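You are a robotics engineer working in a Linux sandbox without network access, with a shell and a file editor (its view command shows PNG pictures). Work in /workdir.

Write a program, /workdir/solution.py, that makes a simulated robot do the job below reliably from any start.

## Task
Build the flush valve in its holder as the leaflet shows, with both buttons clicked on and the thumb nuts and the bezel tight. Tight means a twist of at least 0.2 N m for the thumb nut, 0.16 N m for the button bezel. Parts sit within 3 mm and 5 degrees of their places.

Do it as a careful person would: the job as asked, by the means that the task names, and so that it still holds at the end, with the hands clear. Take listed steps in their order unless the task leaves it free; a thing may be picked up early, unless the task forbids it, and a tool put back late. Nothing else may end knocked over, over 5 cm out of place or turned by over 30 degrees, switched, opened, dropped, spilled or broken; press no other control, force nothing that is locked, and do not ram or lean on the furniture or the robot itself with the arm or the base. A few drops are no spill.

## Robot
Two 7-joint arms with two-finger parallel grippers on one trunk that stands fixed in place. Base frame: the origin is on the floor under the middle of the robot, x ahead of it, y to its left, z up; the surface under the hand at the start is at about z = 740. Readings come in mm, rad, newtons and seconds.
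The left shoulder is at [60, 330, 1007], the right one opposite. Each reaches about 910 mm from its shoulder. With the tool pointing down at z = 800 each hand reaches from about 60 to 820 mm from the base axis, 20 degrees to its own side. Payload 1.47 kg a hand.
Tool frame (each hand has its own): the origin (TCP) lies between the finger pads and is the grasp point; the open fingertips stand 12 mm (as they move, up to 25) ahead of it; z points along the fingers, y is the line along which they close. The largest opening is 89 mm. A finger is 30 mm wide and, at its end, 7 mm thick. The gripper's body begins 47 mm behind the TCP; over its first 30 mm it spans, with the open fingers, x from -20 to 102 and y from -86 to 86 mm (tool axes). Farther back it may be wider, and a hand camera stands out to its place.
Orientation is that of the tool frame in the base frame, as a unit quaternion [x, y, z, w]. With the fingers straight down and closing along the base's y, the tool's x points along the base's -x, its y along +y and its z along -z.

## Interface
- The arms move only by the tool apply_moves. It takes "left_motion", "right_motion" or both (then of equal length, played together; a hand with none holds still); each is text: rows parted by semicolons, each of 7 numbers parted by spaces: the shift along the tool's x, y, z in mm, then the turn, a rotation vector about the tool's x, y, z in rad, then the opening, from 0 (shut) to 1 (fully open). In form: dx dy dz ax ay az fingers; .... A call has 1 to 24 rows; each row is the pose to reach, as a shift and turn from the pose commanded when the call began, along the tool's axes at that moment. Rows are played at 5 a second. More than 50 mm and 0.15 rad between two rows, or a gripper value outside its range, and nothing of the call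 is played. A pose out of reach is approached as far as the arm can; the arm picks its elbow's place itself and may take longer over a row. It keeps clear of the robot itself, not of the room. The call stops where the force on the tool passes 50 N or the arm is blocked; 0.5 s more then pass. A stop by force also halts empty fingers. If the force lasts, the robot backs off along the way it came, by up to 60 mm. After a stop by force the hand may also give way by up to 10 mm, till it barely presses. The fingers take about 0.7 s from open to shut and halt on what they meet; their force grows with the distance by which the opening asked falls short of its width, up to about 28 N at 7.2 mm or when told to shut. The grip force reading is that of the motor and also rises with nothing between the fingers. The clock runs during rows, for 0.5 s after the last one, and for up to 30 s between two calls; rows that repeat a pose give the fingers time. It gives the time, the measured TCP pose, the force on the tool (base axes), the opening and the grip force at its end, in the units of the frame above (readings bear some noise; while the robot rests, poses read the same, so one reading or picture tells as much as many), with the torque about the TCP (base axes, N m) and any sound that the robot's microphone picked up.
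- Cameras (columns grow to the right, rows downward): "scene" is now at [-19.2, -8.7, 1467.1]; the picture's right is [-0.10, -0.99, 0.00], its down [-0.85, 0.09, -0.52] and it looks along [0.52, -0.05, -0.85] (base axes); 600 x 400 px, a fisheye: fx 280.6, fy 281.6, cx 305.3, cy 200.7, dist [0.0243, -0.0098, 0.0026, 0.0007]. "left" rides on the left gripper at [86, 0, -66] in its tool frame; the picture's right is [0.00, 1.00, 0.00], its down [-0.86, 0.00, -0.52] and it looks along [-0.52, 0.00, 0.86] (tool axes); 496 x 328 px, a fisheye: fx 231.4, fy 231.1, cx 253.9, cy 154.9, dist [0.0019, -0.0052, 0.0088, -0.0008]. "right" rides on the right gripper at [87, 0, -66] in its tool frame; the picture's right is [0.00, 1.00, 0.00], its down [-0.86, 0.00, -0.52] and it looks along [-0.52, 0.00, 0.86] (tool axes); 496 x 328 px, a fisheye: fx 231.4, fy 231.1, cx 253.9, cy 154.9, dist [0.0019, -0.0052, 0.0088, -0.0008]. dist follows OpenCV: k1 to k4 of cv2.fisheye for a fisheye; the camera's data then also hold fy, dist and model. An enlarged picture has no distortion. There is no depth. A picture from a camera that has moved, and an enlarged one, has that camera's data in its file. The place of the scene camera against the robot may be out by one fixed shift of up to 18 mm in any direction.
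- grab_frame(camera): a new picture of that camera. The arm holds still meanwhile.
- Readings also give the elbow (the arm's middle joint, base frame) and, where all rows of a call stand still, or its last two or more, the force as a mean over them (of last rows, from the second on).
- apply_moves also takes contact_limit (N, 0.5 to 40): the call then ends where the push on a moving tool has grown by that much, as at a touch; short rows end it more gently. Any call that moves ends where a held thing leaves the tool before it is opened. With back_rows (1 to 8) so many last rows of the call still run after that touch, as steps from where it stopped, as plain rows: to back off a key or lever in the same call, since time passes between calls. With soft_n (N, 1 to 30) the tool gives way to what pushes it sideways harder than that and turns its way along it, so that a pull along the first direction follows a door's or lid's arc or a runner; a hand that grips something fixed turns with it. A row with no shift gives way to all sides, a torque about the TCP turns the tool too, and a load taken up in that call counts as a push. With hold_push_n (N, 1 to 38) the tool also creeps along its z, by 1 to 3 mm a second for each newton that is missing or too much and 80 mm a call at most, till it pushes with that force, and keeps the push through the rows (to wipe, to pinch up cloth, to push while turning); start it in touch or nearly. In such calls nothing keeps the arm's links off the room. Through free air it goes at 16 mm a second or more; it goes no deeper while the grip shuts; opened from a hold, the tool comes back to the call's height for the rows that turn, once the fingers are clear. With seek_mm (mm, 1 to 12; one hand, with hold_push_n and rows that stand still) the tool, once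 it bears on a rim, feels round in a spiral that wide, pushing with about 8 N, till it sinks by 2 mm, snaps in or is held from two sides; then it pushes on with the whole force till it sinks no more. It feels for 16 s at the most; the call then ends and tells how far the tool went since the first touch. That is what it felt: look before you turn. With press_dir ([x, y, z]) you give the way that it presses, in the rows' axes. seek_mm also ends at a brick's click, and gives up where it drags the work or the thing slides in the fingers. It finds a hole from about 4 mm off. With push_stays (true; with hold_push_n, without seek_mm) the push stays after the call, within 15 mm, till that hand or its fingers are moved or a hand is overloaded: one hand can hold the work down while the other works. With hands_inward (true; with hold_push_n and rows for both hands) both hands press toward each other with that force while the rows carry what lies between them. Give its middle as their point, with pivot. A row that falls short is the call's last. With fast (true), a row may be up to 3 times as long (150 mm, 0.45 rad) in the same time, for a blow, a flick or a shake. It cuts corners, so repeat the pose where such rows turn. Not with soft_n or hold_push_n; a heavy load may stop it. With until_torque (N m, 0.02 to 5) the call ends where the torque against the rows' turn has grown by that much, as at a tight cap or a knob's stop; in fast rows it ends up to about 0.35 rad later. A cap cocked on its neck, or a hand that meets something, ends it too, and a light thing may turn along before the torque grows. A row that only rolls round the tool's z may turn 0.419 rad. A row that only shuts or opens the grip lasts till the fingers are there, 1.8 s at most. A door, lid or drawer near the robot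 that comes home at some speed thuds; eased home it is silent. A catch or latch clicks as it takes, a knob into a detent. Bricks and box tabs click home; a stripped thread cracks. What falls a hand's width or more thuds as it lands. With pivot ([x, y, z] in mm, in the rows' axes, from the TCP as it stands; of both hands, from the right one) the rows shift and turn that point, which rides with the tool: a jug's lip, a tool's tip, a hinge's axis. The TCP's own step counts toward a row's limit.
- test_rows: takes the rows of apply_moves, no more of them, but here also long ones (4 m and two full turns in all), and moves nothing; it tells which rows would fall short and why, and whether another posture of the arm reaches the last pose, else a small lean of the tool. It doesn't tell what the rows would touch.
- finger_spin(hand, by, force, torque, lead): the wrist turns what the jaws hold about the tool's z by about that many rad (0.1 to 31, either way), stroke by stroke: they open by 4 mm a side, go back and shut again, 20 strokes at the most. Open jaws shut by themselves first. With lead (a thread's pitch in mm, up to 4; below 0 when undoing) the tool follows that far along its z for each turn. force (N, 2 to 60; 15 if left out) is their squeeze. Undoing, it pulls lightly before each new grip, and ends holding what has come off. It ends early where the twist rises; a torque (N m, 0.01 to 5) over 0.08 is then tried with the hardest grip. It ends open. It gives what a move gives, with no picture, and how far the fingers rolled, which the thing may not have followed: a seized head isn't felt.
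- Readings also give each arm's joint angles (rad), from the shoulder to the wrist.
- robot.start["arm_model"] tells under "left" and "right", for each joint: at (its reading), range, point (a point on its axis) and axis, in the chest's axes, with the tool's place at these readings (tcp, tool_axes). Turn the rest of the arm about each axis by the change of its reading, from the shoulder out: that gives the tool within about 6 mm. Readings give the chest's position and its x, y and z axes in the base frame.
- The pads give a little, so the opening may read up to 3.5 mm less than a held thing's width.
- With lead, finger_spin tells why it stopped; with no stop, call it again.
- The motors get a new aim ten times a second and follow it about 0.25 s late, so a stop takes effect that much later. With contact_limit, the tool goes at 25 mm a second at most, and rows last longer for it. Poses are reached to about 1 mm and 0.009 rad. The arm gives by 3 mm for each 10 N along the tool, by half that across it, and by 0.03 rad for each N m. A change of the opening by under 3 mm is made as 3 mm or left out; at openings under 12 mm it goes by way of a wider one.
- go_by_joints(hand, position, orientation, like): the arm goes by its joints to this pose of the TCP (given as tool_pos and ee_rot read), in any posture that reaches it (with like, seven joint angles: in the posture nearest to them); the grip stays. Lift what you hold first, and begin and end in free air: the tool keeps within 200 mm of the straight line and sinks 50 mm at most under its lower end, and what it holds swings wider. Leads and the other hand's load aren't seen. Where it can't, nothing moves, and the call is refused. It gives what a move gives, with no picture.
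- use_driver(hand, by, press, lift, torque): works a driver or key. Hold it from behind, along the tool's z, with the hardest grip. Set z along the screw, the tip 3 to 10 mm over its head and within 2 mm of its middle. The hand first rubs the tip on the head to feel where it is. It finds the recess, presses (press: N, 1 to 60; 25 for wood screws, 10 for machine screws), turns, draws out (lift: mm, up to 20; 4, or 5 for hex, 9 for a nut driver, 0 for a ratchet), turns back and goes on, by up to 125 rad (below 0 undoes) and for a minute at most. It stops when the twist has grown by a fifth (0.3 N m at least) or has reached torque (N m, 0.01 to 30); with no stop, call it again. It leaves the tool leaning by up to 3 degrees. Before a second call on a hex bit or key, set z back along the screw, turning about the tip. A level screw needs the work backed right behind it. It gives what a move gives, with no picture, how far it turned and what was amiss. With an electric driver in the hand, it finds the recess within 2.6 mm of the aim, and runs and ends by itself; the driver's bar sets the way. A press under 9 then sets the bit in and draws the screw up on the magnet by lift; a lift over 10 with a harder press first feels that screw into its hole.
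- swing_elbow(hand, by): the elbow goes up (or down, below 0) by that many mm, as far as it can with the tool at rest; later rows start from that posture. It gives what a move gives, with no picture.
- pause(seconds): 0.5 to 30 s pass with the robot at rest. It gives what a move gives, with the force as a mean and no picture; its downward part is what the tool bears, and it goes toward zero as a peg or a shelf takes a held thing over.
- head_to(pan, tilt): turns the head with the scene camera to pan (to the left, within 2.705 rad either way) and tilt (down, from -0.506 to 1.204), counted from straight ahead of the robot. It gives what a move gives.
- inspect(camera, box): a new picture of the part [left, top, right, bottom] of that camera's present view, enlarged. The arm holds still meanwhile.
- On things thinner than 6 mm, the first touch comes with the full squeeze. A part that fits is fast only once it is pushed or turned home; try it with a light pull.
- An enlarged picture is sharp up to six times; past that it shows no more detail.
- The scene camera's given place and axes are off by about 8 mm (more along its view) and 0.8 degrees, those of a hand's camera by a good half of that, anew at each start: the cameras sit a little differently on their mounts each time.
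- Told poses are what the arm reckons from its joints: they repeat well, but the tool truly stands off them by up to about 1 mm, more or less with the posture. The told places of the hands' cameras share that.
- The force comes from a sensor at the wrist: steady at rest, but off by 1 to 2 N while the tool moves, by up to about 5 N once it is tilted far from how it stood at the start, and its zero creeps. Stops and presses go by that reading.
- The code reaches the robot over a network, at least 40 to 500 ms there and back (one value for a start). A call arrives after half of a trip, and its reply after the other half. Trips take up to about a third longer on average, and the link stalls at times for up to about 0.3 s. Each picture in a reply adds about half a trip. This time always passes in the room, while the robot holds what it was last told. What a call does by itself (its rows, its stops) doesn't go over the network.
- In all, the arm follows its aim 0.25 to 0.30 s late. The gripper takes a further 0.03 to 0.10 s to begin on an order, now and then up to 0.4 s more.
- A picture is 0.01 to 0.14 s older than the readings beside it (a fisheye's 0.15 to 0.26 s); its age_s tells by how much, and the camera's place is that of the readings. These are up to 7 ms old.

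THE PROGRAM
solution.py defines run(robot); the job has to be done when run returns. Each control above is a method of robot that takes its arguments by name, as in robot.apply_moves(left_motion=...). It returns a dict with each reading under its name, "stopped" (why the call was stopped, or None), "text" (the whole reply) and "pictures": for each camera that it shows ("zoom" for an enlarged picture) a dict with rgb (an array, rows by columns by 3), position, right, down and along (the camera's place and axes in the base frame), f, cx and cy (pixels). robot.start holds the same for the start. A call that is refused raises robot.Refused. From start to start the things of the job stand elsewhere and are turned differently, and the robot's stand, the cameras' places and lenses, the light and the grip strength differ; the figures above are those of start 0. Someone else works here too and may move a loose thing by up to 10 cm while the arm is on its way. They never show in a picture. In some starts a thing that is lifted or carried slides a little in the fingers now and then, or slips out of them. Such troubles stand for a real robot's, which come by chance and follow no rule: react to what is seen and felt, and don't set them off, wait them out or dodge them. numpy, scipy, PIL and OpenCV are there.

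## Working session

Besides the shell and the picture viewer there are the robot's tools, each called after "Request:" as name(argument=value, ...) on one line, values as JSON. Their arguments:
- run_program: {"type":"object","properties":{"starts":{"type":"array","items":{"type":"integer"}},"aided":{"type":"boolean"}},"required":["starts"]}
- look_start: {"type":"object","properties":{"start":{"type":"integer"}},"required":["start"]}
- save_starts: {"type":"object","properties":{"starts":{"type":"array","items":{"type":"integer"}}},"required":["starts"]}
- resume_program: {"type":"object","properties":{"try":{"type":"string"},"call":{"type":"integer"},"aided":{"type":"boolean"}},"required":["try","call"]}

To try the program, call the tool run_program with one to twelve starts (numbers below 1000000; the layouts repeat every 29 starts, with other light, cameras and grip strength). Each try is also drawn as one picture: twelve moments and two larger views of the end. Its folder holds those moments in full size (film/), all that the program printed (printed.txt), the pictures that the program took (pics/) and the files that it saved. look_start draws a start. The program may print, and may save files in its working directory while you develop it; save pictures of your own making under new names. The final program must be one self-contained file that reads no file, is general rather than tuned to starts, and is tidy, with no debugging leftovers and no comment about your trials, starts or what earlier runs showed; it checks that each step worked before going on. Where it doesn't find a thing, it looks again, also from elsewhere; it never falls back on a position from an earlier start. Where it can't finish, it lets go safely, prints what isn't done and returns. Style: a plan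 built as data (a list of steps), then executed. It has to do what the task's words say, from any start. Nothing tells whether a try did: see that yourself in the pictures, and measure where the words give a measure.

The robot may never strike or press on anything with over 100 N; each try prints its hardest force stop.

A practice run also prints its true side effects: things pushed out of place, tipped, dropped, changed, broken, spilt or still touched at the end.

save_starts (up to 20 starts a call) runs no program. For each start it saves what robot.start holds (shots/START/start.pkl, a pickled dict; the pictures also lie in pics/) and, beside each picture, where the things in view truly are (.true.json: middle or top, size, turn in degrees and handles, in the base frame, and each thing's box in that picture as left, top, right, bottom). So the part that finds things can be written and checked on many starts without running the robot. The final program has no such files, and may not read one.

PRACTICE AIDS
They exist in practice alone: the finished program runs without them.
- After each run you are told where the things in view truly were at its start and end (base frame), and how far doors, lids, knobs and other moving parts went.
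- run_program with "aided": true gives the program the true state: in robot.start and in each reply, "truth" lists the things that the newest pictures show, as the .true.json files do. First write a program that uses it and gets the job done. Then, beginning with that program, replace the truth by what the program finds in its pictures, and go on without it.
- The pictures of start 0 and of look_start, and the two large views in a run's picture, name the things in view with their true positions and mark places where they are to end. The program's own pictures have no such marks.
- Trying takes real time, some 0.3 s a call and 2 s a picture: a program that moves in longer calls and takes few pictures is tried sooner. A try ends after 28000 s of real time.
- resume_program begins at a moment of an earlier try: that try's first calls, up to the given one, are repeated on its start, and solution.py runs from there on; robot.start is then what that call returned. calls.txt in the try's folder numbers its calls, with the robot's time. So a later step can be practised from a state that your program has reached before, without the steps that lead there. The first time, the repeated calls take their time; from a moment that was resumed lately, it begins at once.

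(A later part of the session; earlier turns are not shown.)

View /tmp/t.png

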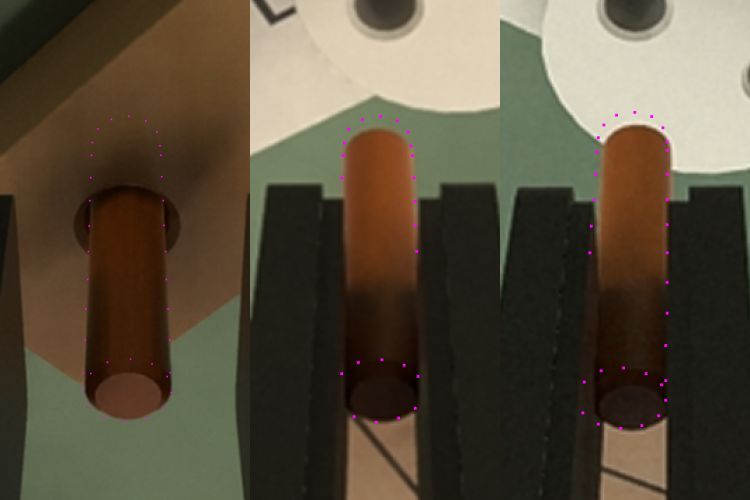

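```bash
cd /workdir; ls; ls dev dev/src; wc -l dev/src/*; cat dev/src/10_head* dev/src/20_geom* dev/src/30_shapes*
```

```text
dev
pics
runs
shots
solution.py
start0
dev:
build.py
data.py
debug.py
e1.py
e10.py
e11.py
e12.py
e13.py
e14.py
e15.py
e16.py
e2.py
e3.py
e4.py
e5.py
e6.py
e7.py
e8.py
e9.py
ed.py
env.py
layouts.py
lib0.py
lib1.py
pic.py
sm.py
src
st.py
tile.py
tune.py
vis0.py
x1.py

dev/src:
10_head.py
20_geom.py
30_shapes.py
35_gripper.py
40_vision.py
50_arm.py
60_table.py
70_planner.py
80_job.py
90_plan.py
   27 dev/src/10_head.py
  270 dev/src/20_geom.py
   72 dev/src/30_shapes.py
   40 dev/src/35_gripper.py
  344 dev/src/40_vision.py
  194 dev/src/50_arm.py
  127 dev/src/60_table.py
  181 dev/src/70_planner.py
  314 dev/src/80_job.py
  230 dev/src/90_plan.py
 1799 total
"""Builds the flush valve in its holder, in the order of the leaflet.

Every thing is modelled as a few convex prisms. The same models serve to find things in the
pictures, to measure how a part sits in the fingers, and to choose grips that touch nothing else.
Lengths are mm and angles degrees unless a name says otherwise; poses are 4 x 4 matrices.
"""
from collections import Counter
from copy import copy
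from dataclasses import dataclass, field
from functools import cached_property, lru_cache
from itertools import islice, product

import cv2
import numpy as np
from numpy.linalg import inv, norm
from scipy.spatial.transform import Rotation

TABLE = 740.0


class Trouble(Exception):
    """Something went wrong that another attempt may put right."""


class GiveUp(Exception):
    """The job cannot go on."""


# ---------------------------------------------------------------- geometry

def shift(x=0.0, y=0.0, z=0.0):
    pose = np.eye(4)
    pose[:3, 3] = x, y, z
    return pose


def turn(x=0.0, y=0.0, z=0.0):
    pose = np.eye(4)
    pose[:3, :3] = Rotation.from_rotvec([x, y, z], degrees=True).as_matrix()
    return pose


def twist(vector):
    return shift(*vector[:3]) @ turn(*vector[3:])


def untwist(pose):
    return np.r_[pose[:3, 3], Rotation.from_matrix(pose[:3, :3]).as_rotvec(degrees=True)]


def raised(pose, by):
    return shift(z=by) @ pose


def wrap(angle):
    return (angle + 180) % 360 - 180


def attitude(pose):
    """Yaw and tilt of a pose whose y axis is level."""
    return np.degrees([np.arctan2(-pose[0, 1], pose[1, 1]), np.arctan2(-pose[2, 0], pose[2, 2])])


def carry(pose, points):
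    return np.asarray(points, float) @ pose[:3, :3].T + pose[:3, 3]


def unit(vectors):
    return vectors / np.maximum(norm(vectors, axis=-1, keepdims=True), 1e-9)


def apart(a, b):
    """The level distance between two poses."""
    return norm(a[:2, 3] - b[:2, 3])


def grid(centre, half_x, half_y, step):
    x, y = np.meshgrid(np.arange(-half_x, half_x + 0.1, step), np.arange(-half_y, half_y + 0.1, step))
    return np.c_[x.ravel() + centre[0], y.ravel() + centre[1], np.full(x.size, TABLE)]


def arc(radius, x, y, start, end, count):
    angles = np.radians(np.linspace(start, end, count))
    return np.c_[x + radius * np.cos(angles), y + radius * np.sin(angles)]


def disc(radius, x=0.0, y=0.0):
    count = 48 if radius > 8 else 24
    return arc(radius, x, y, 0, 360 - 360 / count, count)


def box(x0, x1, y0, y1):
    x0, x1, y0, y1 = min(x0, x1), max(x0, x1), min(y0, y1), max(y0, y1)
    return np.array([[x0, y0], [x1, y0], [x1, y1], [x0, y1]], float)


def slab(half_x, half_y, corner):
    x, y = half_x - corner, half_y - corner
    quarters = ((x, y, 0), (-x, y, 90), (-x, -y, 180), (x, -y, 270))
    return np.vstack([arc(corner, cx, cy, start, start + 90, 7) for cx, cy, start in quarters])


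def rim(polygon, z, spacing=4.0, most=64):
    """Evenly spaced points on a level polygon, and the direction of its outline at each."""
    sides = np.roll(polygon, -1, 0) - polygon
    lengths = norm(sides, axis=1)
    ends = np.cumsum(lengths)
    count = int(np.clip(ends[-1] / spacing, 12, most))
    along = (np.arange(count) + 0.37) * ends[-1] / count
    side = np.searchsorted(ends, along)
    points = polygon[side] + sides[side] * (1 - (ends[side] - along) / lengths[side])[:, None]
    return np.c_[points, np.full(count, z)], np.c_[unit(sides[side]), np.zeros(count)]


def walls(polygon):
    """Outward normals and offsets of the sides of an anticlockwise convex polygon."""
    normals = unit(np.roll(polygon, -1, 0) - polygon)[:, ::-1] * [1, -1]
    return normals, (normals * polygon).sum(1)


class Prism:
    """A convex polygon drawn out between two heights."""

    def __init__(self, polygon, low, high):
        self.polygon, self.low, self.high = polygon, low, high
        self.normals, self.offsets = walls(polygon)
        self.corners = np.vstack([np.c_[polygon, np.full(len(polygon), z)] for z in (low, high)])

    @cached_property
    def rims(self):
        return [rim(self.polygon, self.low), rim(self.polygon, self.high)]

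    def skin(self, spacing):
        """Points spread over the prism's surface."""
        heights = np.linspace(self.low, self.high, int((self.high - self.low) / spacing) + 2)
        outline = rim(self.polygon, 0, spacing, 200)[0][:, :2]
        if len(self.polygon) == 4:
            outline = np.vstack([outline, self.polygon])
        face = grid(self.polygon.mean(0), *np.ptp(self.polygon, axis=0) / 2, spacing)[:, :2]
        face = face[(face @ self.normals.T < self.offsets - 1).all(1)]
        return np.vstack([np.c_[flat, np.full(len(flat), z)] for flat, levels in
                          ((outline, heights), (face, (self.low, self.high))) for z in levels])

    def edges(self, eye):
        """Both rims, and the upright lines that are sharp or that bound the prism as seen from the eye."""
        facing = self.normals @ eye[:2] > self.offsets
        sharp = (self.normals * np.roll(self.normals, 1, 0)).sum(1) < 0.7
        count = int(np.clip((self.high - self.low) / 4, 1, 16))
        heights = self.low + (np.arange(count) + 0.5) * (self.high - self.low) / count
        upright = np.tile([0.0, 0.0, 1.0], (count, 1))
        return self.rims + [(np.c_[np.tile(corner, (count, 1)), heights], upright)
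                            for corner in self.polygon[sharp | (facing != np.roll(facing, 1))]]

    def hides(self, points, eye, grown):
        """Whether the way from each point to the eye passes through the prism."""
        ways = eye - points
        room = np.c_[self.offsets - points[:, :2] @ self.normals.T,
                     self.high - points[:, 2], points[:, 2] - self.low] + grown
        rate = np.c_[ways[:, :2] @ self.normals.T, ways[:, 2], -ways[:, 2]]
        rate[np.abs(rate) < 1e-9] = 1e-9
        crossing = room / rate
        enters = np.where(rate < 0, crossing, 0).max(1)
        leaves = np.where(rate > 0, crossing, 1).min(1)
        return enters < leaves


@dataclass(frozen=True)
class Hold:
    """How the fingers handle a part; heights count from its underside."""
    width: float
    low: float             # how far down they reach to grip it
    straddle: float = 0.0  # their opening for pushing it down
    floor: float = 0.0     # the top of a flange beneath them
    x: float = 0.0
    y: float = 0.0
    sided: bool = False    # whether it can only be gripped along its axes


@dataclass(eq=False)
class Shape:
    """Prisms, and further outlines that show on them (marks).

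    `rests` gives, for each tilt in which the thing can rest, points that then show its colour.
    `period` is the turn after which it looks the same again, or zero if it is round.
    `telltale` is a detail that shows which way round it is.
    """
    name: str
    prisms: list
    marks: list = field(default_factory=list)
    colour: str = ''
    rests: dict = field(default_factory=dict)
    period: float = 0.0
    hold: Hold = None
    telltale: 'Shape' = None

    @cached_property
    def corners(self):
        return np.vstack([prism.corners for prism in self.prisms])

    @cached_property
    def skin(self):
        return np.vstack([prism.skin(7) for prism in self.prisms])

    @cached_property
    def height(self):
        return self.corners[:, 2].max()

    def rest_near(self, tilt):
        return min(self.rests, key=lambda rest: abs(wrap(rest - tilt)))

    def resting(self, yaw, tilt):
        """The pose in which it rests on the plane z = 0, its middle over the origin."""
        pose = turn(z=yaw) @ turn(y=tilt) @ shift(z=-self.height / 2)
        return raised(pose, -carry(pose, self.corners)[:, 2].min())


class Body:
    """A shape at a pose."""

    def __init__(self, shape, pose):
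        self.shape, self.pose, self.rating = shape, pose, 0.0

    @property
    def origin(self):
        return self.pose[:3, 3]

    @cached_property
    def corners(self):
        return carry(self.pose, self.shape.corners)

    @property
    def middle(self):
        return carry(self.pose, [0, 0, self.shape.height / 2])

    @cached_property
    def bounds(self):
        return self.corners.min(0), self.corners.max(0)

    @cached_property
    def ball(self):
        centre = sum(self.bounds) / 2
        return centre, norm(self.corners - centre, axis=1).max()

    def moved(self, pose):
        return Body(self.shape, pose)

    def edges(self, eye, others=()):
        """The points of the body's edges that the eye sees, and the edges' directions there."""
        own_eye = carry(inv(self.pose), eye)
        lines = self.shape.marks + [line for prism in self.shape.prisms for line in prism.edges(own_eye)]
        points = carry(self.pose, np.vstack([line[0] for line in lines]))
        directions = np.vstack([line[1] for line in lines]) @ self.pose[:3, :3].T
        seen = ~self.hides(points + 1.2 * unit(eye - points), eye, -0.15)
        for other in others:
            seen[seen] = ~other.hides(points[seen], eye, -0.15)
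        return points[seen], directions[seen]

    def hides(self, points, eye, grown=0.0):
        hidden = np.zeros(len(points), bool)
        centre, radius = self.ball
        near = norm(np.cross(unit(points - eye), centre - eye), axis=1) < radius + 1
        if near.any():
            back = inv(self.pose)
            own_points, own_eye = carry(back, points[near]), carry(back, eye)
            hidden[near] = np.any([prism.hides(own_points, own_eye, grown) for prism in self.shape.prisms], 0)
        return hidden

    @cached_property
    def footprints(self):
        """For each prism, the walls of its outline from above, and its top."""
        result = []
        for prism in self.shape.prisms:
            corners = carry(self.pose, prism.corners)
            hull = cv2.convexHull(np.float32(corners[:, :2].round(2)))[:, 0].astype(float)
            result.append((*walls(hull), corners[:, 2].max()))
        return result

    def clearance(self, points, enough=30.0):
        """The least distance from the points to the body or the space beneath it."""
        low, high = self.bounds[0] - enough, self.bounds[1] + enough
        points = points[(points[:, :2] > low[:2]).all(1) & (points < high).all(1)]
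        for normals, offsets, top in self.footprints if len(points) else ():
            beside = (points[:, :2] @ normals.T - offsets).max(1)
            enough = min(enough, np.maximum(beside, points[:, 2] - top).min())
        return enough


def clearance(points, bodies, enough=30.0):
    """The least distance from the points to any of the bodies, up to `enough`."""
    points = points[points[:, 2] < max((body.bounds[1][2] for body in bodies), default=0) + enough]
    if not len(points):
        return enough
    low, high = points.min(0) - enough, points.max(0) + enough
    for body in bodies:
        if (body.bounds[1] > low).all() and (body.bounds[0][:2] < high[:2]).all():
            enough = body.clearance(points, enough)
    return enough


# ---------------------------------------------------------------- the things

def ring_spots(radius, z):
    return rim(disc(radius), z, most=12)[0]


def axis_spots(low, high):
    return np.c_[np.zeros((8, 2)), np.linspace(low, high, 8)]


def ring(name, colour, outer, bore, height, low):
    return Shape(name, [Prism(disc(outer), 0, height)], [rim(disc(bore), height - 0.7)], colour,
                 {0: ring_spots((outer + bore) / 2, height)}, hold=Hold(2 * outer, low, 2 * bore + 2))


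def button(name, flat, dots):
    """The origin is the socket, x points away from the flat side."""
    half = np.degrees(np.arccos((12 - flat) / 21))
    outline = arc(21, -12, 0, -half, half, 25)
    marks = [rim(outline, 19.5), rim(disc(4), 0)] + [rim(disc(2.4, 0, y), 24) for y in dots]
    rests = {0: rim(0.6 * outline + 0.4 * outline.mean(0), 24, most=12)[0],
             90: np.array([[-flat, y, z] for y in (-15, -5, 5, 15) for z in (5, 10, 15)])}
    groove = Shape('groove', [Prism(box(-flat - 0.1, -flat, -18, 18), 19.2, 19.8)])
    return Shape(name, [Prism(outline, 0, 24)], marks, 'chrome', rests, 360,
                 Hold(np.ptp(outline[:, 1]), 12, x=max(-flat + 1, -10), sided=True), groove)


VALVE_Y, COLUMN_Y, ROD_Y, SLOT_Y = 5.0, 67.0, 12.0, 24.0
ENDS = (1, -1)

BLOCK = Shape('holder',
              [Prism(slab(56, 105, 6), 0, 27.7)]
              + [Prism(disc(5, x, y), 28.5, 37) for end in ENDS
                 for x, y in ((39.8, 55 * end), (-39.8, 55 * end), (0, 88.8 * end))],
              [rim(disc(3.5, 44 * side, 93 * end), 28.6) for side in ENDS for end in ENDS])
SEAT = Shape('valve seat', [Prism(disc(27.6, 0, VALVE_Y), 36, 41.3), Prism(disc(5.1, 0, VALVE_Y), 42, 87.7)],
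             [rim(disc(22.1, 0, VALVE_Y), 41)])
BASE = Shape('valve base',
             [Prism(slab(34, 83, 14), 28, 35.6), *SEAT.prisms]
             + [Prism(disc(radius, 0, COLUMN_Y * end), low, high) for end in ENDS
                for radius, low, high in ((4.85, 36, 146), (4.0, 146, 160))], SEAT.marks)
HOLDER = Shape('holder', BLOCK.prisms + BASE.prisms, BLOCK.marks + BASE.marks, 'wood',
               {0: rim(slab(49, 99, 12), 28, most=20)[0]}, 180)
RACK = Shape('rod rack', [Prism(slab(16, 45, 4), 0, 18)], [], 'wood', {0: rim(slab(11, 39, 4), 18, most=12)[0]}, 180)

SEAL = Shape('valve seal', [Prism(disc(28.4), 0, 4), Prism(disc(9.7), 4, 16)], [rim(disc(5.6), 15.3)],
             'red', {0: ring_spots(21, 4)}, hold=Hold(20, 6, 13, floor=4))
TUBE = Shape('overflow tube', [Prism(disc(26), 0.6, 6), Prism(disc(14), 6, 98)], [rim(disc(10.55), 97.3)],
             'white', {0: np.vstack([ring_spots(20, 6), ring_spots(12, 97)[::2]]), 97.4: axis_spots(10, 90)},
             hold=Hold(28, 78))
LARGE_FLOAT = ring('large float', 'blue', 26.7, 14.8, 26, 13)
SMALL_FLOAT = ring('small float', 'green', 22.7, 14.8, 22, 8)
COLLAR = ring('float collar', 'yellow', 18.85, 14.75, 15, 3)
NUT = ring('thumb nut', 'blue', 12.7, 4.45, 15, 3)
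SPACER = Shape('column spacer', [Prism(disc(13), 0, 4), Prism(disc(8.8), 4, 96), Prism(disc(13), 96, 100)],
               [rim(disc(6.2), 100)], 'black', {0: axis_spots(4, 96), 90: axis_spots(4, 96)}, hold=Hold(26, 86, 14))
BRIDGE = Shape('valve bridge', [Prism(slab(25, 82, 16), 0, 9), Prism(disc(23.9, 0, VALVE_Y), 9, 31)],
               [rim(disc(radius, 0, y), z) for end in ENDS
                for radius, y, z in ((5.6, COLUMN_Y * end, 8.4), (4.35, VALVE_Y + ROD_Y * end, 30.4))],
               'white', {0: rim(slab(17, 76, 12), 9, most=16)[0]}, 360, Hold(48, 13, floor=9, y=VALVE_Y))
ROD = Shape('push rod', [Prism(disc(4), 0, 38)], [], 'orange', {0: axis_spots(19, 37), 90: axis_spots(3, 35)},
            hold=Hold(8, 24))
LARGE_BUTTON = button('large flush button', 13.7, (4, -4))
SMALL_BUTTON = button('small flush button', 7.7, (0,))
BEZEL = Shape('button bezel', [Prism(disc(28), 0, 12), Prism(disc(28.2), 12, 33)], [rim(disc(22.6), 32.4)],
              'chrome', {0: ring_spots(25.3, 33)}, hold=Hold(56.5, 17, 47))

# Things of one family may be taken for each other. The plainest to recognise come first.
FAMILIES = ((BRIDGE,), (SEAL,), (COLLAR,), (SMALL_FLOAT,), (LARGE_FLOAT, NUT), (RACK,), (ROD,), (TUBE,), (SPACER,),
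            (BEZEL, LARGE_BUTTON, SMALL_BUTTON))
```

```bash
cd /workdir; cat dev/src/35_gripper* dev/src/40_vision*
```

```text
def tip_of(opening):
    """How far the fingertips stand ahead of the tool's origin."""
    return np.sqrt(55 ** 2 - (opening / 2 - 8.9) ** 2) - 30


def fingertips(tool, opening):
    """The height of the fingertips' lowest corner."""
    return carry(tool, [[x, 0, tip_of(opening)] for x in (-15, 15)])[:, 2].min()


@lru_cache(maxsize=None)
def fingers(opening):
    """Both fingers with their links, in the tool's frame."""
    tip, pad = tip_of(opening), opening / 2
    elbow_y, elbow_z = 53.4 + 0.35 * opening, tip - 71 - 0.12 * opening
    prisms = []
    for side in ENDS:
        prisms += [Prism(box(-15, 15, side * pad, side * (pad + 7)), tip - 10, tip),
                   Prism(box(-15, 15, side * pad, side * (pad + 14)), tip - 40, tip - 10),
                   Prism(box(-14, 14, side * (pad + 2), side * (pad + 22)), tip - 55, tip - 38)]
        for share in (0.33, 0.67, 1.0):
            y, z = pad + 17 + share * (elbow_y - pad - 17), tip - 38 + share * (elbow_z + 46 - tip)
            prisms.append(Prism(box(-9, 9, side * (y - 20), side * y), z - 22, z))
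    return Shape('fingers', prisms)


WRIST = Shape('wrist',
              [Prism(box(-20, 20, -50, 50), -75, -47), Prism(box(-28, 28, -50, 50), -110, -75),
               Prism(box(-37, 37, -52, 52), -185, -110), Prism(disc(48)[::4], -290, -185),
               Prism(box(-55, -28, -15, 15), -123, -87), Prism(box(74, 108, -13, 13), -101, -66),
               Prism(box(55, 80, -6, 6), -115, -84), Prism(box(28, 55, -6, 6), -135, -102)])


@lru_cache(maxsize=None)
def hand_skin(opening):
    """Points on the whole hand, thinned out where they are far from the fingertips."""
    points = np.vstack([fingers(opening).skin, WRIST.skin])
    cell = np.where(points[:, 2:] < -140, 14, np.where(points[:, 2:] < -25, 6, 1))
    return points[np.unique(np.c_[points // cell, cell], axis=0, return_index=True)[1]]

# ---------------------------------------------------------------- seeing

# Ranges of redness, blueness and lightness (logarithmic), each measured against the table top.
COLOURS = {
    'table': ((-0.08, 0.08), (-0.1, 0.1), (-1.0, 0.6)),
    'red': ((0.7, 2.0), (-0.9, -0.15), (-1.5, 0.5)),
    'orange': ((0.45, 1.5), (-2.5, -0.5), (-1.5, 0.7)),
    'wood': ((0.3, 0.85), (-1.0, -0.25), (-0.8, 0.8)),
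    'yellow': ((0.15, 0.6), (-2.5, -0.42), (-0.8, 0.9)),
    'green': ((-0.6, -0.09), (-0.8, -0.08), (-0.8, 0.6)),
    'blue': ((-0.8, 0.05), (0.3, 1.5), (-1.0, 0.7)),
    'white': ((0.08, 0.34), (-0.18, 0.25), (-0.3, 2.0)),
    'black': ((-0.12, 0.4), (-0.2, 0.3), (-3.0, -0.3)),
    'chrome': ((0.07, 0.6), (-0.4, 0.9), (-1.3, 2.0)),
}
FAR = 1e5
REACHES = (4, 2.5, 1.5, 1.0, 0.7)


def camera_pose(picture):
    pose = shift(*picture['position'])
    pose[:3, :3] = Rotation.from_matrix(np.c_[picture['right'], picture['down'], picture['along']]).as_matrix()
    return pose


def mosaic(pictures):
    """Joins enlarged pictures that one camera took from one pose."""
    focal = max(picture['f'] for picture in pictures)
    spans = np.array([[(np.array(corner) - (picture['cx'], picture['cy'])) / picture['f'] * focal
                       for corner in ((0, 0), picture['rgb'].shape[1::-1])] for picture in pictures])
    first = spans[:, 0].min(0)
    size = tuple(int(n) for n in spans[:, 1].max(0) - first)
    total, weight = np.zeros((*size[::-1], 3), np.float32), np.full(size[::-1], 1e-6, np.float32)
    for picture, span in zip(pictures, spans):
        warp = np.c_[np.eye(2) * focal / picture['f'], span[0] - first]
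        inner = np.pad(np.ones(np.array(picture['rgb'].shape[:2]) - 4, np.uint8), 2)
        share = cv2.warpAffine(cv2.distanceTransform(inner, cv2.DIST_L1, 3), warp, size)
        total += cv2.warpAffine(picture['rgb'], warp, size, flags=cv2.INTER_CUBIC) * share[..., None]
        weight += share
    return dict(pictures[0], rgb=np.uint8(total / weight[..., None] + 0.5), f=focal, cx=-first[0], cy=-first[1])


class View:
    """An undistorted picture with its camera's pose; `screens` are bodies known to stand in the way."""

    def __init__(self, picture, error=np.eye(4), screens=()):
        self.rgb, self.focal = picture['rgb'], picture['f']
        self.centre = np.array([picture['cx'], picture['cy']])
        self.size = np.array(self.rgb.shape[1::-1])
        self.told = camera_pose(picture)
        self.camera = self.told @ error
        self.screens = list(screens)
        self.image = cv2.GaussianBlur(np.float32(self.rgb), (0, 0), 0.8)
        self.flows, self.masks = {}, {}

    @property
    def eye(self):
        return self.camera[:3, 3]

    def project(self, points):
        seen = (points - self.eye) @ self.camera[:3, :3]
        return self.centre + self.focal * seen[..., :2] / np.maximum(seen[..., 2:], 1.0)

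    def scale(self, point):
        """Pixels to a millimetre at a point."""
        return self.focal / max((point - self.eye) @ self.camera[:3, 2], 1.0)

    def inside(self, pixels, border=3):
        within = np.abs(pixels - (self.size - 1) / 2) <= (self.size - 1) / 2 - border
        return within[..., 0] & within[..., 1]

    def sample(self, layer, pixels):
        column, row = (np.clip(pixels[..., k] + 0.5, 0, self.size[k] - 1).astype(int) for k in (0, 1))
        return layer[row, column]

    def across(self, points, directions):
        """The pixels of points on edges, and the unit normals of those edges in the picture."""
        pixels = self.project(points)
        return pixels, unit(self.project(points + 0.05 * directions) - pixels)[..., ::-1] * [1, -1]

    @cached_property
    def tints(self):
        light = np.log(self.image + 4)
        red, green, blue = np.moveaxis(light, -1, 0)
        tints = np.dstack([red - green, blue - (red + green) / 2, light.mean(-1)])
        some = tints[::3, ::3].reshape(-1, 3)
        some = some[(some[:, 0] < -0.04) & (some[:, 1] < 0.05) & (some[:, 2] > 3.3)]
        return tints - (np.median(some, 0) if len(some) > 100 else np.array([-0.14, -0.17, 4.7]))

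    def coloured(self, colour):
        if colour not in self.masks:
            self.masks[colour] = cv2.inRange(self.tints, *np.transpose(COLOURS[colour])) > 0
        return self.masks[colour]

    def outreach(self, bodies=()):
        """For each pixel, the level distance up to which the bodies leave the view free."""
        patches = []
        for body in (*self.screens, *bodies):
            for prism in body.shape.prisms:
                corners = carry(body.pose, prism.corners)
                distance = 0.0 if body in self.screens else norm((corners - self.eye)[:, :2], axis=1).min()
                patches.append((distance, np.int32(np.rint(np.clip(self.project(corners), -1e4, 1e4)))))
        free = np.full(self.size[::-1], FAR, np.float32)
        for distance, pixels in sorted(patches, key=lambda patch: -patch[0]):
            cv2.fillConvexPoly(free, cv2.convexHull(pixels), distance)
        return cv2.erode(free, np.ones((3, 3)))

    def shows(self, points, pixels, free):
        distances = np.hypot(points[..., 0] - self.eye[0], points[..., 1] - self.eye[1])
        return self.inside(pixels) & (self.sample(free, pixels) > distances)

    @cached_property
    def grain(self):
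        """The usual colour step between neighbouring pixels where there is no edge."""
        return max(float(np.median(norm(self.image[::4, 1:] - self.image[::4, :-1], axis=-1))), 0.6)

    def flow(self, blur):
        """The direction of nearby edges, as cosine and sine of twice their normal's angle."""
        if blur not in self.flows:
            dx, dy = (cv2.Sobel(self.image, -1, *order) / 8 for order in ((1, 0), (0, 1)))
            xx, yy, xy = (cv2.GaussianBlur((a * b).sum(-1), (0, 0), blur) for a, b in ((dx, dx), (dy, dy), (dx, dy)))
            self.flows[blur] = np.dstack([xx - yy, 2 * xy]) / (xx + yy + (2.5 * self.grain) ** 2)[..., None]
        return self.flows[blur]

    def match(self, body, others, reach):
        """Looks for the body's edges within `reach` of where they should show.

        Gives the edge points, the way in which each is seen to lie off, by how much, and how clearly.
        """
        points, directions = body.edges(self.eye, [*self.screens, *others])
        pixels, normals = self.across(points, directions)
        keep = self.inside(pixels)
        points, pixels, normals = points[keep], pixels[keep], normals[keep]
        if not len(points):
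            return points, points, np.zeros(0), np.zeros(0)
        span = max(reach * self.scale(body.ball[0]), 1.5)
        offsets = np.arange(-np.ceil(span) - 1, np.ceil(span) + 1.1, 0.5)
        line = pixels[:, None] + offsets[:, None] * normals[:, None]
        along = (normals[:, ::-1] * [1, -1])[:, None]
        profile = sum(cv2.remap(self.image, np.float32(line + k * along), None, cv2.INTER_CUBIC,
                                borderMode=cv2.BORDER_REPLICATE) for k in (-1.5, 0, 1.5)) / 3
        steps, offsets = norm(profile[:, 2:] - profile[:, :-2], axis=-1), offsets[1:-1]
        peaks = np.zeros(steps.shape, bool)
        peaks[:, 1:-1] = (steps[:, 1:-1] >= steps[:, :-2]) & (steps[:, 1:-1] > steps[:, 2:])
        best = np.argmax(peaks * steps * np.exp(-(offsets / span) ** 2), 1).clip(1, len(offsets) - 2)
        each = np.arange(len(best))
        before, at, after = (steps[each, best + k] for k in (-1, 0, 1))
        found = offsets[best] + 0.25 * np.clip((before - after) / np.minimum(before - 2 * at + after, -1e-6), -2, 2)
        clear = peaks[each, best] * np.clip(at / self.grain / 3 - 0.6, 0, 1)
        seen = (points - self.eye) @ self.camera[:3, :3]
        ways = np.c_[normals, -(normals * seen[:, :2]).sum(1) / seen[:, 2]] @ self.camera[:3, :3].T
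        return points, ways, found * seen[:, 2] / self.focal, clear

    def support(self, body, others=()):
        """The share of the body's visible edges that the picture bears out."""
        points, _, misses, clear = self.match(body, others, 0.8)
        close = np.abs(misses) < max(0.6, 1.0 / self.scale(body.ball[0]))
        return float((clear * close).sum() / max(len(points), 12))


def levers(points, ways, frame):
    """How far each point moves along its way for a small twist about a frame."""
    axes = frame[:3, :3]
    return np.c_[ways @ axes, np.radians(np.cross(points - frame[:3, 3], ways) @ axes)]


def trust(misses, clear, reach):
    """Weights that discount stray edges, and allow for neighbouring points erring together."""
    weights = clear / (1 + (3 * misses / reach) ** 2)
    return weights / 0.12 ** 2 * min(1.0, 25 / max(len(misses), 1))


def improve(guess, slack, terms):
    """One Gauss-Newton step; `slack` tells how far each unknown may stray from zero."""
    normal = np.diag(1 / np.maximum(slack, 1e-4) ** 2)
    pull = -normal @ guess
    for jacobian, misses, weights in terms:
        normal = normal + jacobian.T @ (jacobian * weights[:, None])
        pull = pull + jacobian.T @ (misses * weights)
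    return guess + np.linalg.solve(normal, pull)


def fit(view, body, slack, others=(), frame=None, reaches=REACHES):
    """Moves a body, by a twist about the frame, until its edges lie on those of the picture."""
    frame = shift(*body.origin) if frame is None else frame
    guess, fitted = np.zeros(6), body
    for reach in reaches:
        points, ways, misses, clear = view.match(fitted, others, reach)
        jacobian, stepped = levers(points, ways, frame), guess
        for _ in range(3):
            left = misses - jacobian @ (stepped - guess)
            stepped = improve(stepped, np.array(slack, float), [(jacobian, left, trust(left, clear, reach))])
        guess = stepped
        fitted = body.moved(frame @ twist(guess) @ inv(frame) @ body.pose)
    return fitted


def calibrate(views, holder, holder_slack, camera_slack):
    """Finds how a camera truly sits on its mount from its views of the holder; corrects the views."""
    slack = np.r_[camera_slack, holder_slack, np.tile([0.3, 0.3, 0.3, 0.05, 0.05, 0.05], len(views))]
    guess, fitted = np.zeros(len(slack)), holder
    for view in views:
        view.camera = view.told
    # Each view is first fitted alone, since the told camera may be off by more than the edges' spacing.
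    cameras = []
    for view in views:
        rough = find(view, HOLDER, grid(holder.origin, 45, 45, 3), attitudes=[attitude(holder.pose)], least=0.0)
        if not rough:
            raise Trouble('the holder does not show where it should')
        alone = fit(view, rough[0], (9, 9, 9, 2, 2, 2), reaches=(6, 5, 4, 3, 2, 1.5, 1))
        cameras.append(holder.pose @ inv(alone.pose) @ view.told)
    matches = []
    for view, camera in zip(views, cameras):
        view.camera = camera
        matches.append(view.match(holder, (), 0.8))
        if view.support(holder) < 0.4:
            raise Trouble('the holder does not look as it should')
    for _ in range(6):
        fitted, terms = holder.pose @ twist(guess[6:12]), []
        for k, (view, camera, (points, ways, misses, clear)) in enumerate(zip(views, cameras, matches)):
            own = slice(12 + 6 * k, 18 + 6 * k)
            view.camera = view.told @ twist(guess[:6]) @ twist(guess[own])
            expected = carry(camera @ inv(view.camera) @ fitted @ inv(holder.pose), points)
            jacobian = np.zeros((len(points), len(guess)))
            jacobian[:, :6] = jacobian[:, own] = -levers(points, ways, camera)
            jacobian[:, 6:12] = levers(points, ways, holder.pose)
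            terms.append((jacobian, misses - ((expected - points) * ways).sum(1), trust(misses, clear, 0.8)))
        guess = improve(guess, slack, terms)
    return twist(guess[:6]), holder.moved(holder.pose @ twist(guess[6:12]))


def attitudes_of(shape, fallen=False):
    """The yaws and tilts in which to look for a thing; a round one is taken to stand unless it has fallen."""
    step = 360 / np.ceil(max(24, 0.5 * np.ptp(shape.corners, axis=0).max()))
    return [(yaw, tilt) for tilt in shape.rests if shape.period or bool(tilt) == fallen
            for yaw in (np.arange(0, shape.period or 360, step) if shape.period or tilt else [0])]


def find(view, shape, places, others=(), count=1, attitudes=None, least=0.42):
    """Looks for up to `count` things of one shape that rest on the places."""
    free = view.outreach([other for other in others if not nested(shape, other.shape)])
    coloured = view.coloured(shape.colour)
    places = near_colour(view, coloured & (free == FAR), shape, places)
    tried = []
    for yaw, tilt in attitudes_of(shape) if attitudes is None else attitudes:
        tilt = shape.rest_near(tilt)
        resting = shape.resting(yaw, tilt)
        share = colour_share(view, coloured, free, places[:, None] + carry(resting, shape.rests[tilt]))
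        enough = share > np.clip(share.max(initial=0) - 0.2, 0.3, 0.6)
        likely, share = places[enough], share[enough]
        cells = np.unique(likely[:, :2] // 60, axis=0, return_inverse=True)[1].ravel()
        for cell in range(cells.max(initial=-1) + 1):
            group = likely[cells == cell]
            scores = edge_scores(view, Body(shape, shift(*group.mean(0)) @ resting), group - group.mean(0), free)
            scores *= share[cells == cell]
            tried.append((scores.max(), tilt, Body(shape, shift(*group[scores.argmax()]) @ resting)))
    rated, seeds = [], []
    for score, tilt, body in sorted(tried, key=lambda entry: -entry[0]):
        if score > 0.15 and len(seeds) < 2 * count + 6 and not any(alike(body, seed) for seed in seeds):
            seeds.append(body)
            body = fit(view, body, (6, 6, 0, 0, 0, 12 if shape.period or tilt else 0), others)
            body.rating = rate(view, body, others, free)
            detail = view.support(Body(shape.telltale, body.pose), [body, *others]) if shape.telltale and tilt else 0
            rated.append((body.rating * (1 + 0.4 * detail), body))
    found = []
    for _, body in sorted(rated, key=lambda entry: -entry[0]):
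        if body.rating > least and len(found) < count and not any(overlap(body, other) for other in [*found, *others]):
            found.append(body)
    return found


def rate(view, body, others, free=None):
    """How well the picture bears out a body, by its edges and its colour."""
    spots = carry(body.pose, body.shape.rests[body.shape.rest_near(attitude(body.pose)[1])])
    share = colour_share(view, view.coloured(body.shape.colour), view.outreach() if free is None else free, spots[None])
    return view.support(body, others) * min(1.0, 0.35 + share[0])


def follow(view, body, tool, others):
    """Finds how a part sits in the fingers, also after it has slid or swung between them."""
    frame = tool.copy()
    frame[:3, 3] = body.middle
    slack = (2, 0.6, 1.5, 0.7, 2.5, 2.5 if body.shape.period else 0.3)
    best = fit(view, body, slack, others, frame, REACHES[1:])
    best.rating = view.support(best, others)
    if best.rating < 0.75:
        free = view.outreach()
        offsets = grid((0, 0), 12, 15, 1.5)[:, :2] @ tool[:3, [0, 2]].T
        for swing in range(-24, 25, 4):
            swung = body.moved(frame @ turn(y=swing) @ inv(frame) @ body.pose)
            offset = shift(*offsets[edge_scores(view, swung, offsets, free).argmax()])
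            rival = fit(view, swung.moved(offset @ swung.pose), slack, others, offset @ frame, REACHES[1:])
            rival.rating = view.support(rival, others)
            if rival.rating > best.rating + 0.06:
                best = rival
    return best


def near_colour(view, coloured, shape, places):
    """Those of the places that show in the picture and have enough of the colour about them."""
    middles = places + [0, 0, min(shape.height / 2, 25)]
    pixels = view.project(middles)
    half = 0.7 * np.ptp(shape.corners, axis=0).max() * view.focal / norm(middles - view.eye, axis=1)
    (left, top), (right, bottom) = (np.clip(pixels + side * half[:, None], 0, view.size).astype(int).T
                                    for side in (-1, 1))
    sums = cv2.integral(np.uint8(coloured))
    amount = sums[bottom, right] - sums[top, right] - sums[bottom, left] + sums[top, left]
    return places[view.inside(pixels, -20) & (amount > 0.08 * half ** 2)]


def colour_share(view, coloured, free, spots):
    """For each row of spots, the share that has the right colour; zero where too few of them show."""
    pixels = view.project(spots)
    shown = view.shows(spots, pixels, free)
    count = shown.sum(1)
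    return (view.sample(coloured, pixels) & shown).sum(1) / np.maximum(count, 1) * (count >= 0.5 * spots.shape[1])


def edge_scores(view, body, offsets, free):
    """How well the picture's edges run along the body's own when it is moved by each offset."""
    points, directions = body.edges(view.eye)
    every = len(points) // 60 + 1
    normals = view.across(points[::every], directions[::every])[1]
    points = points[::every] + offsets[:, None]
    pixels = view.project(points)
    flow = view.sample(view.flow(round(float(np.clip(1.2 * view.scale(body.origin), 1, 6)))), pixels)
    agree = flow[..., 0] * (normals[:, 0] ** 2 - normals[:, 1] ** 2) + flow[..., 1] * 2 * normals.prod(-1)
    shown = view.shows(points, pixels, free)
    return (agree * shown).sum(1) / np.maximum(shown.sum(1), 0.7 * shown.shape[1])


def alike(a, b):
    return norm(a.middle - b.middle) < 9 and (a.pose[:3, :3] * b.pose[:3, :3]).sum() > 2.8


def nested(a, b):
    return {a, b} == {ROD, RACK}


def overlap(a, b):
    return not nested(a.shape, b.shape) and min(a.clearance(b.ball[0][None]), b.clearance(a.ball[0][None]),
                                                a.clearance(b.corners) + 4, b.clearance(a.corners) + 4) < 0
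```

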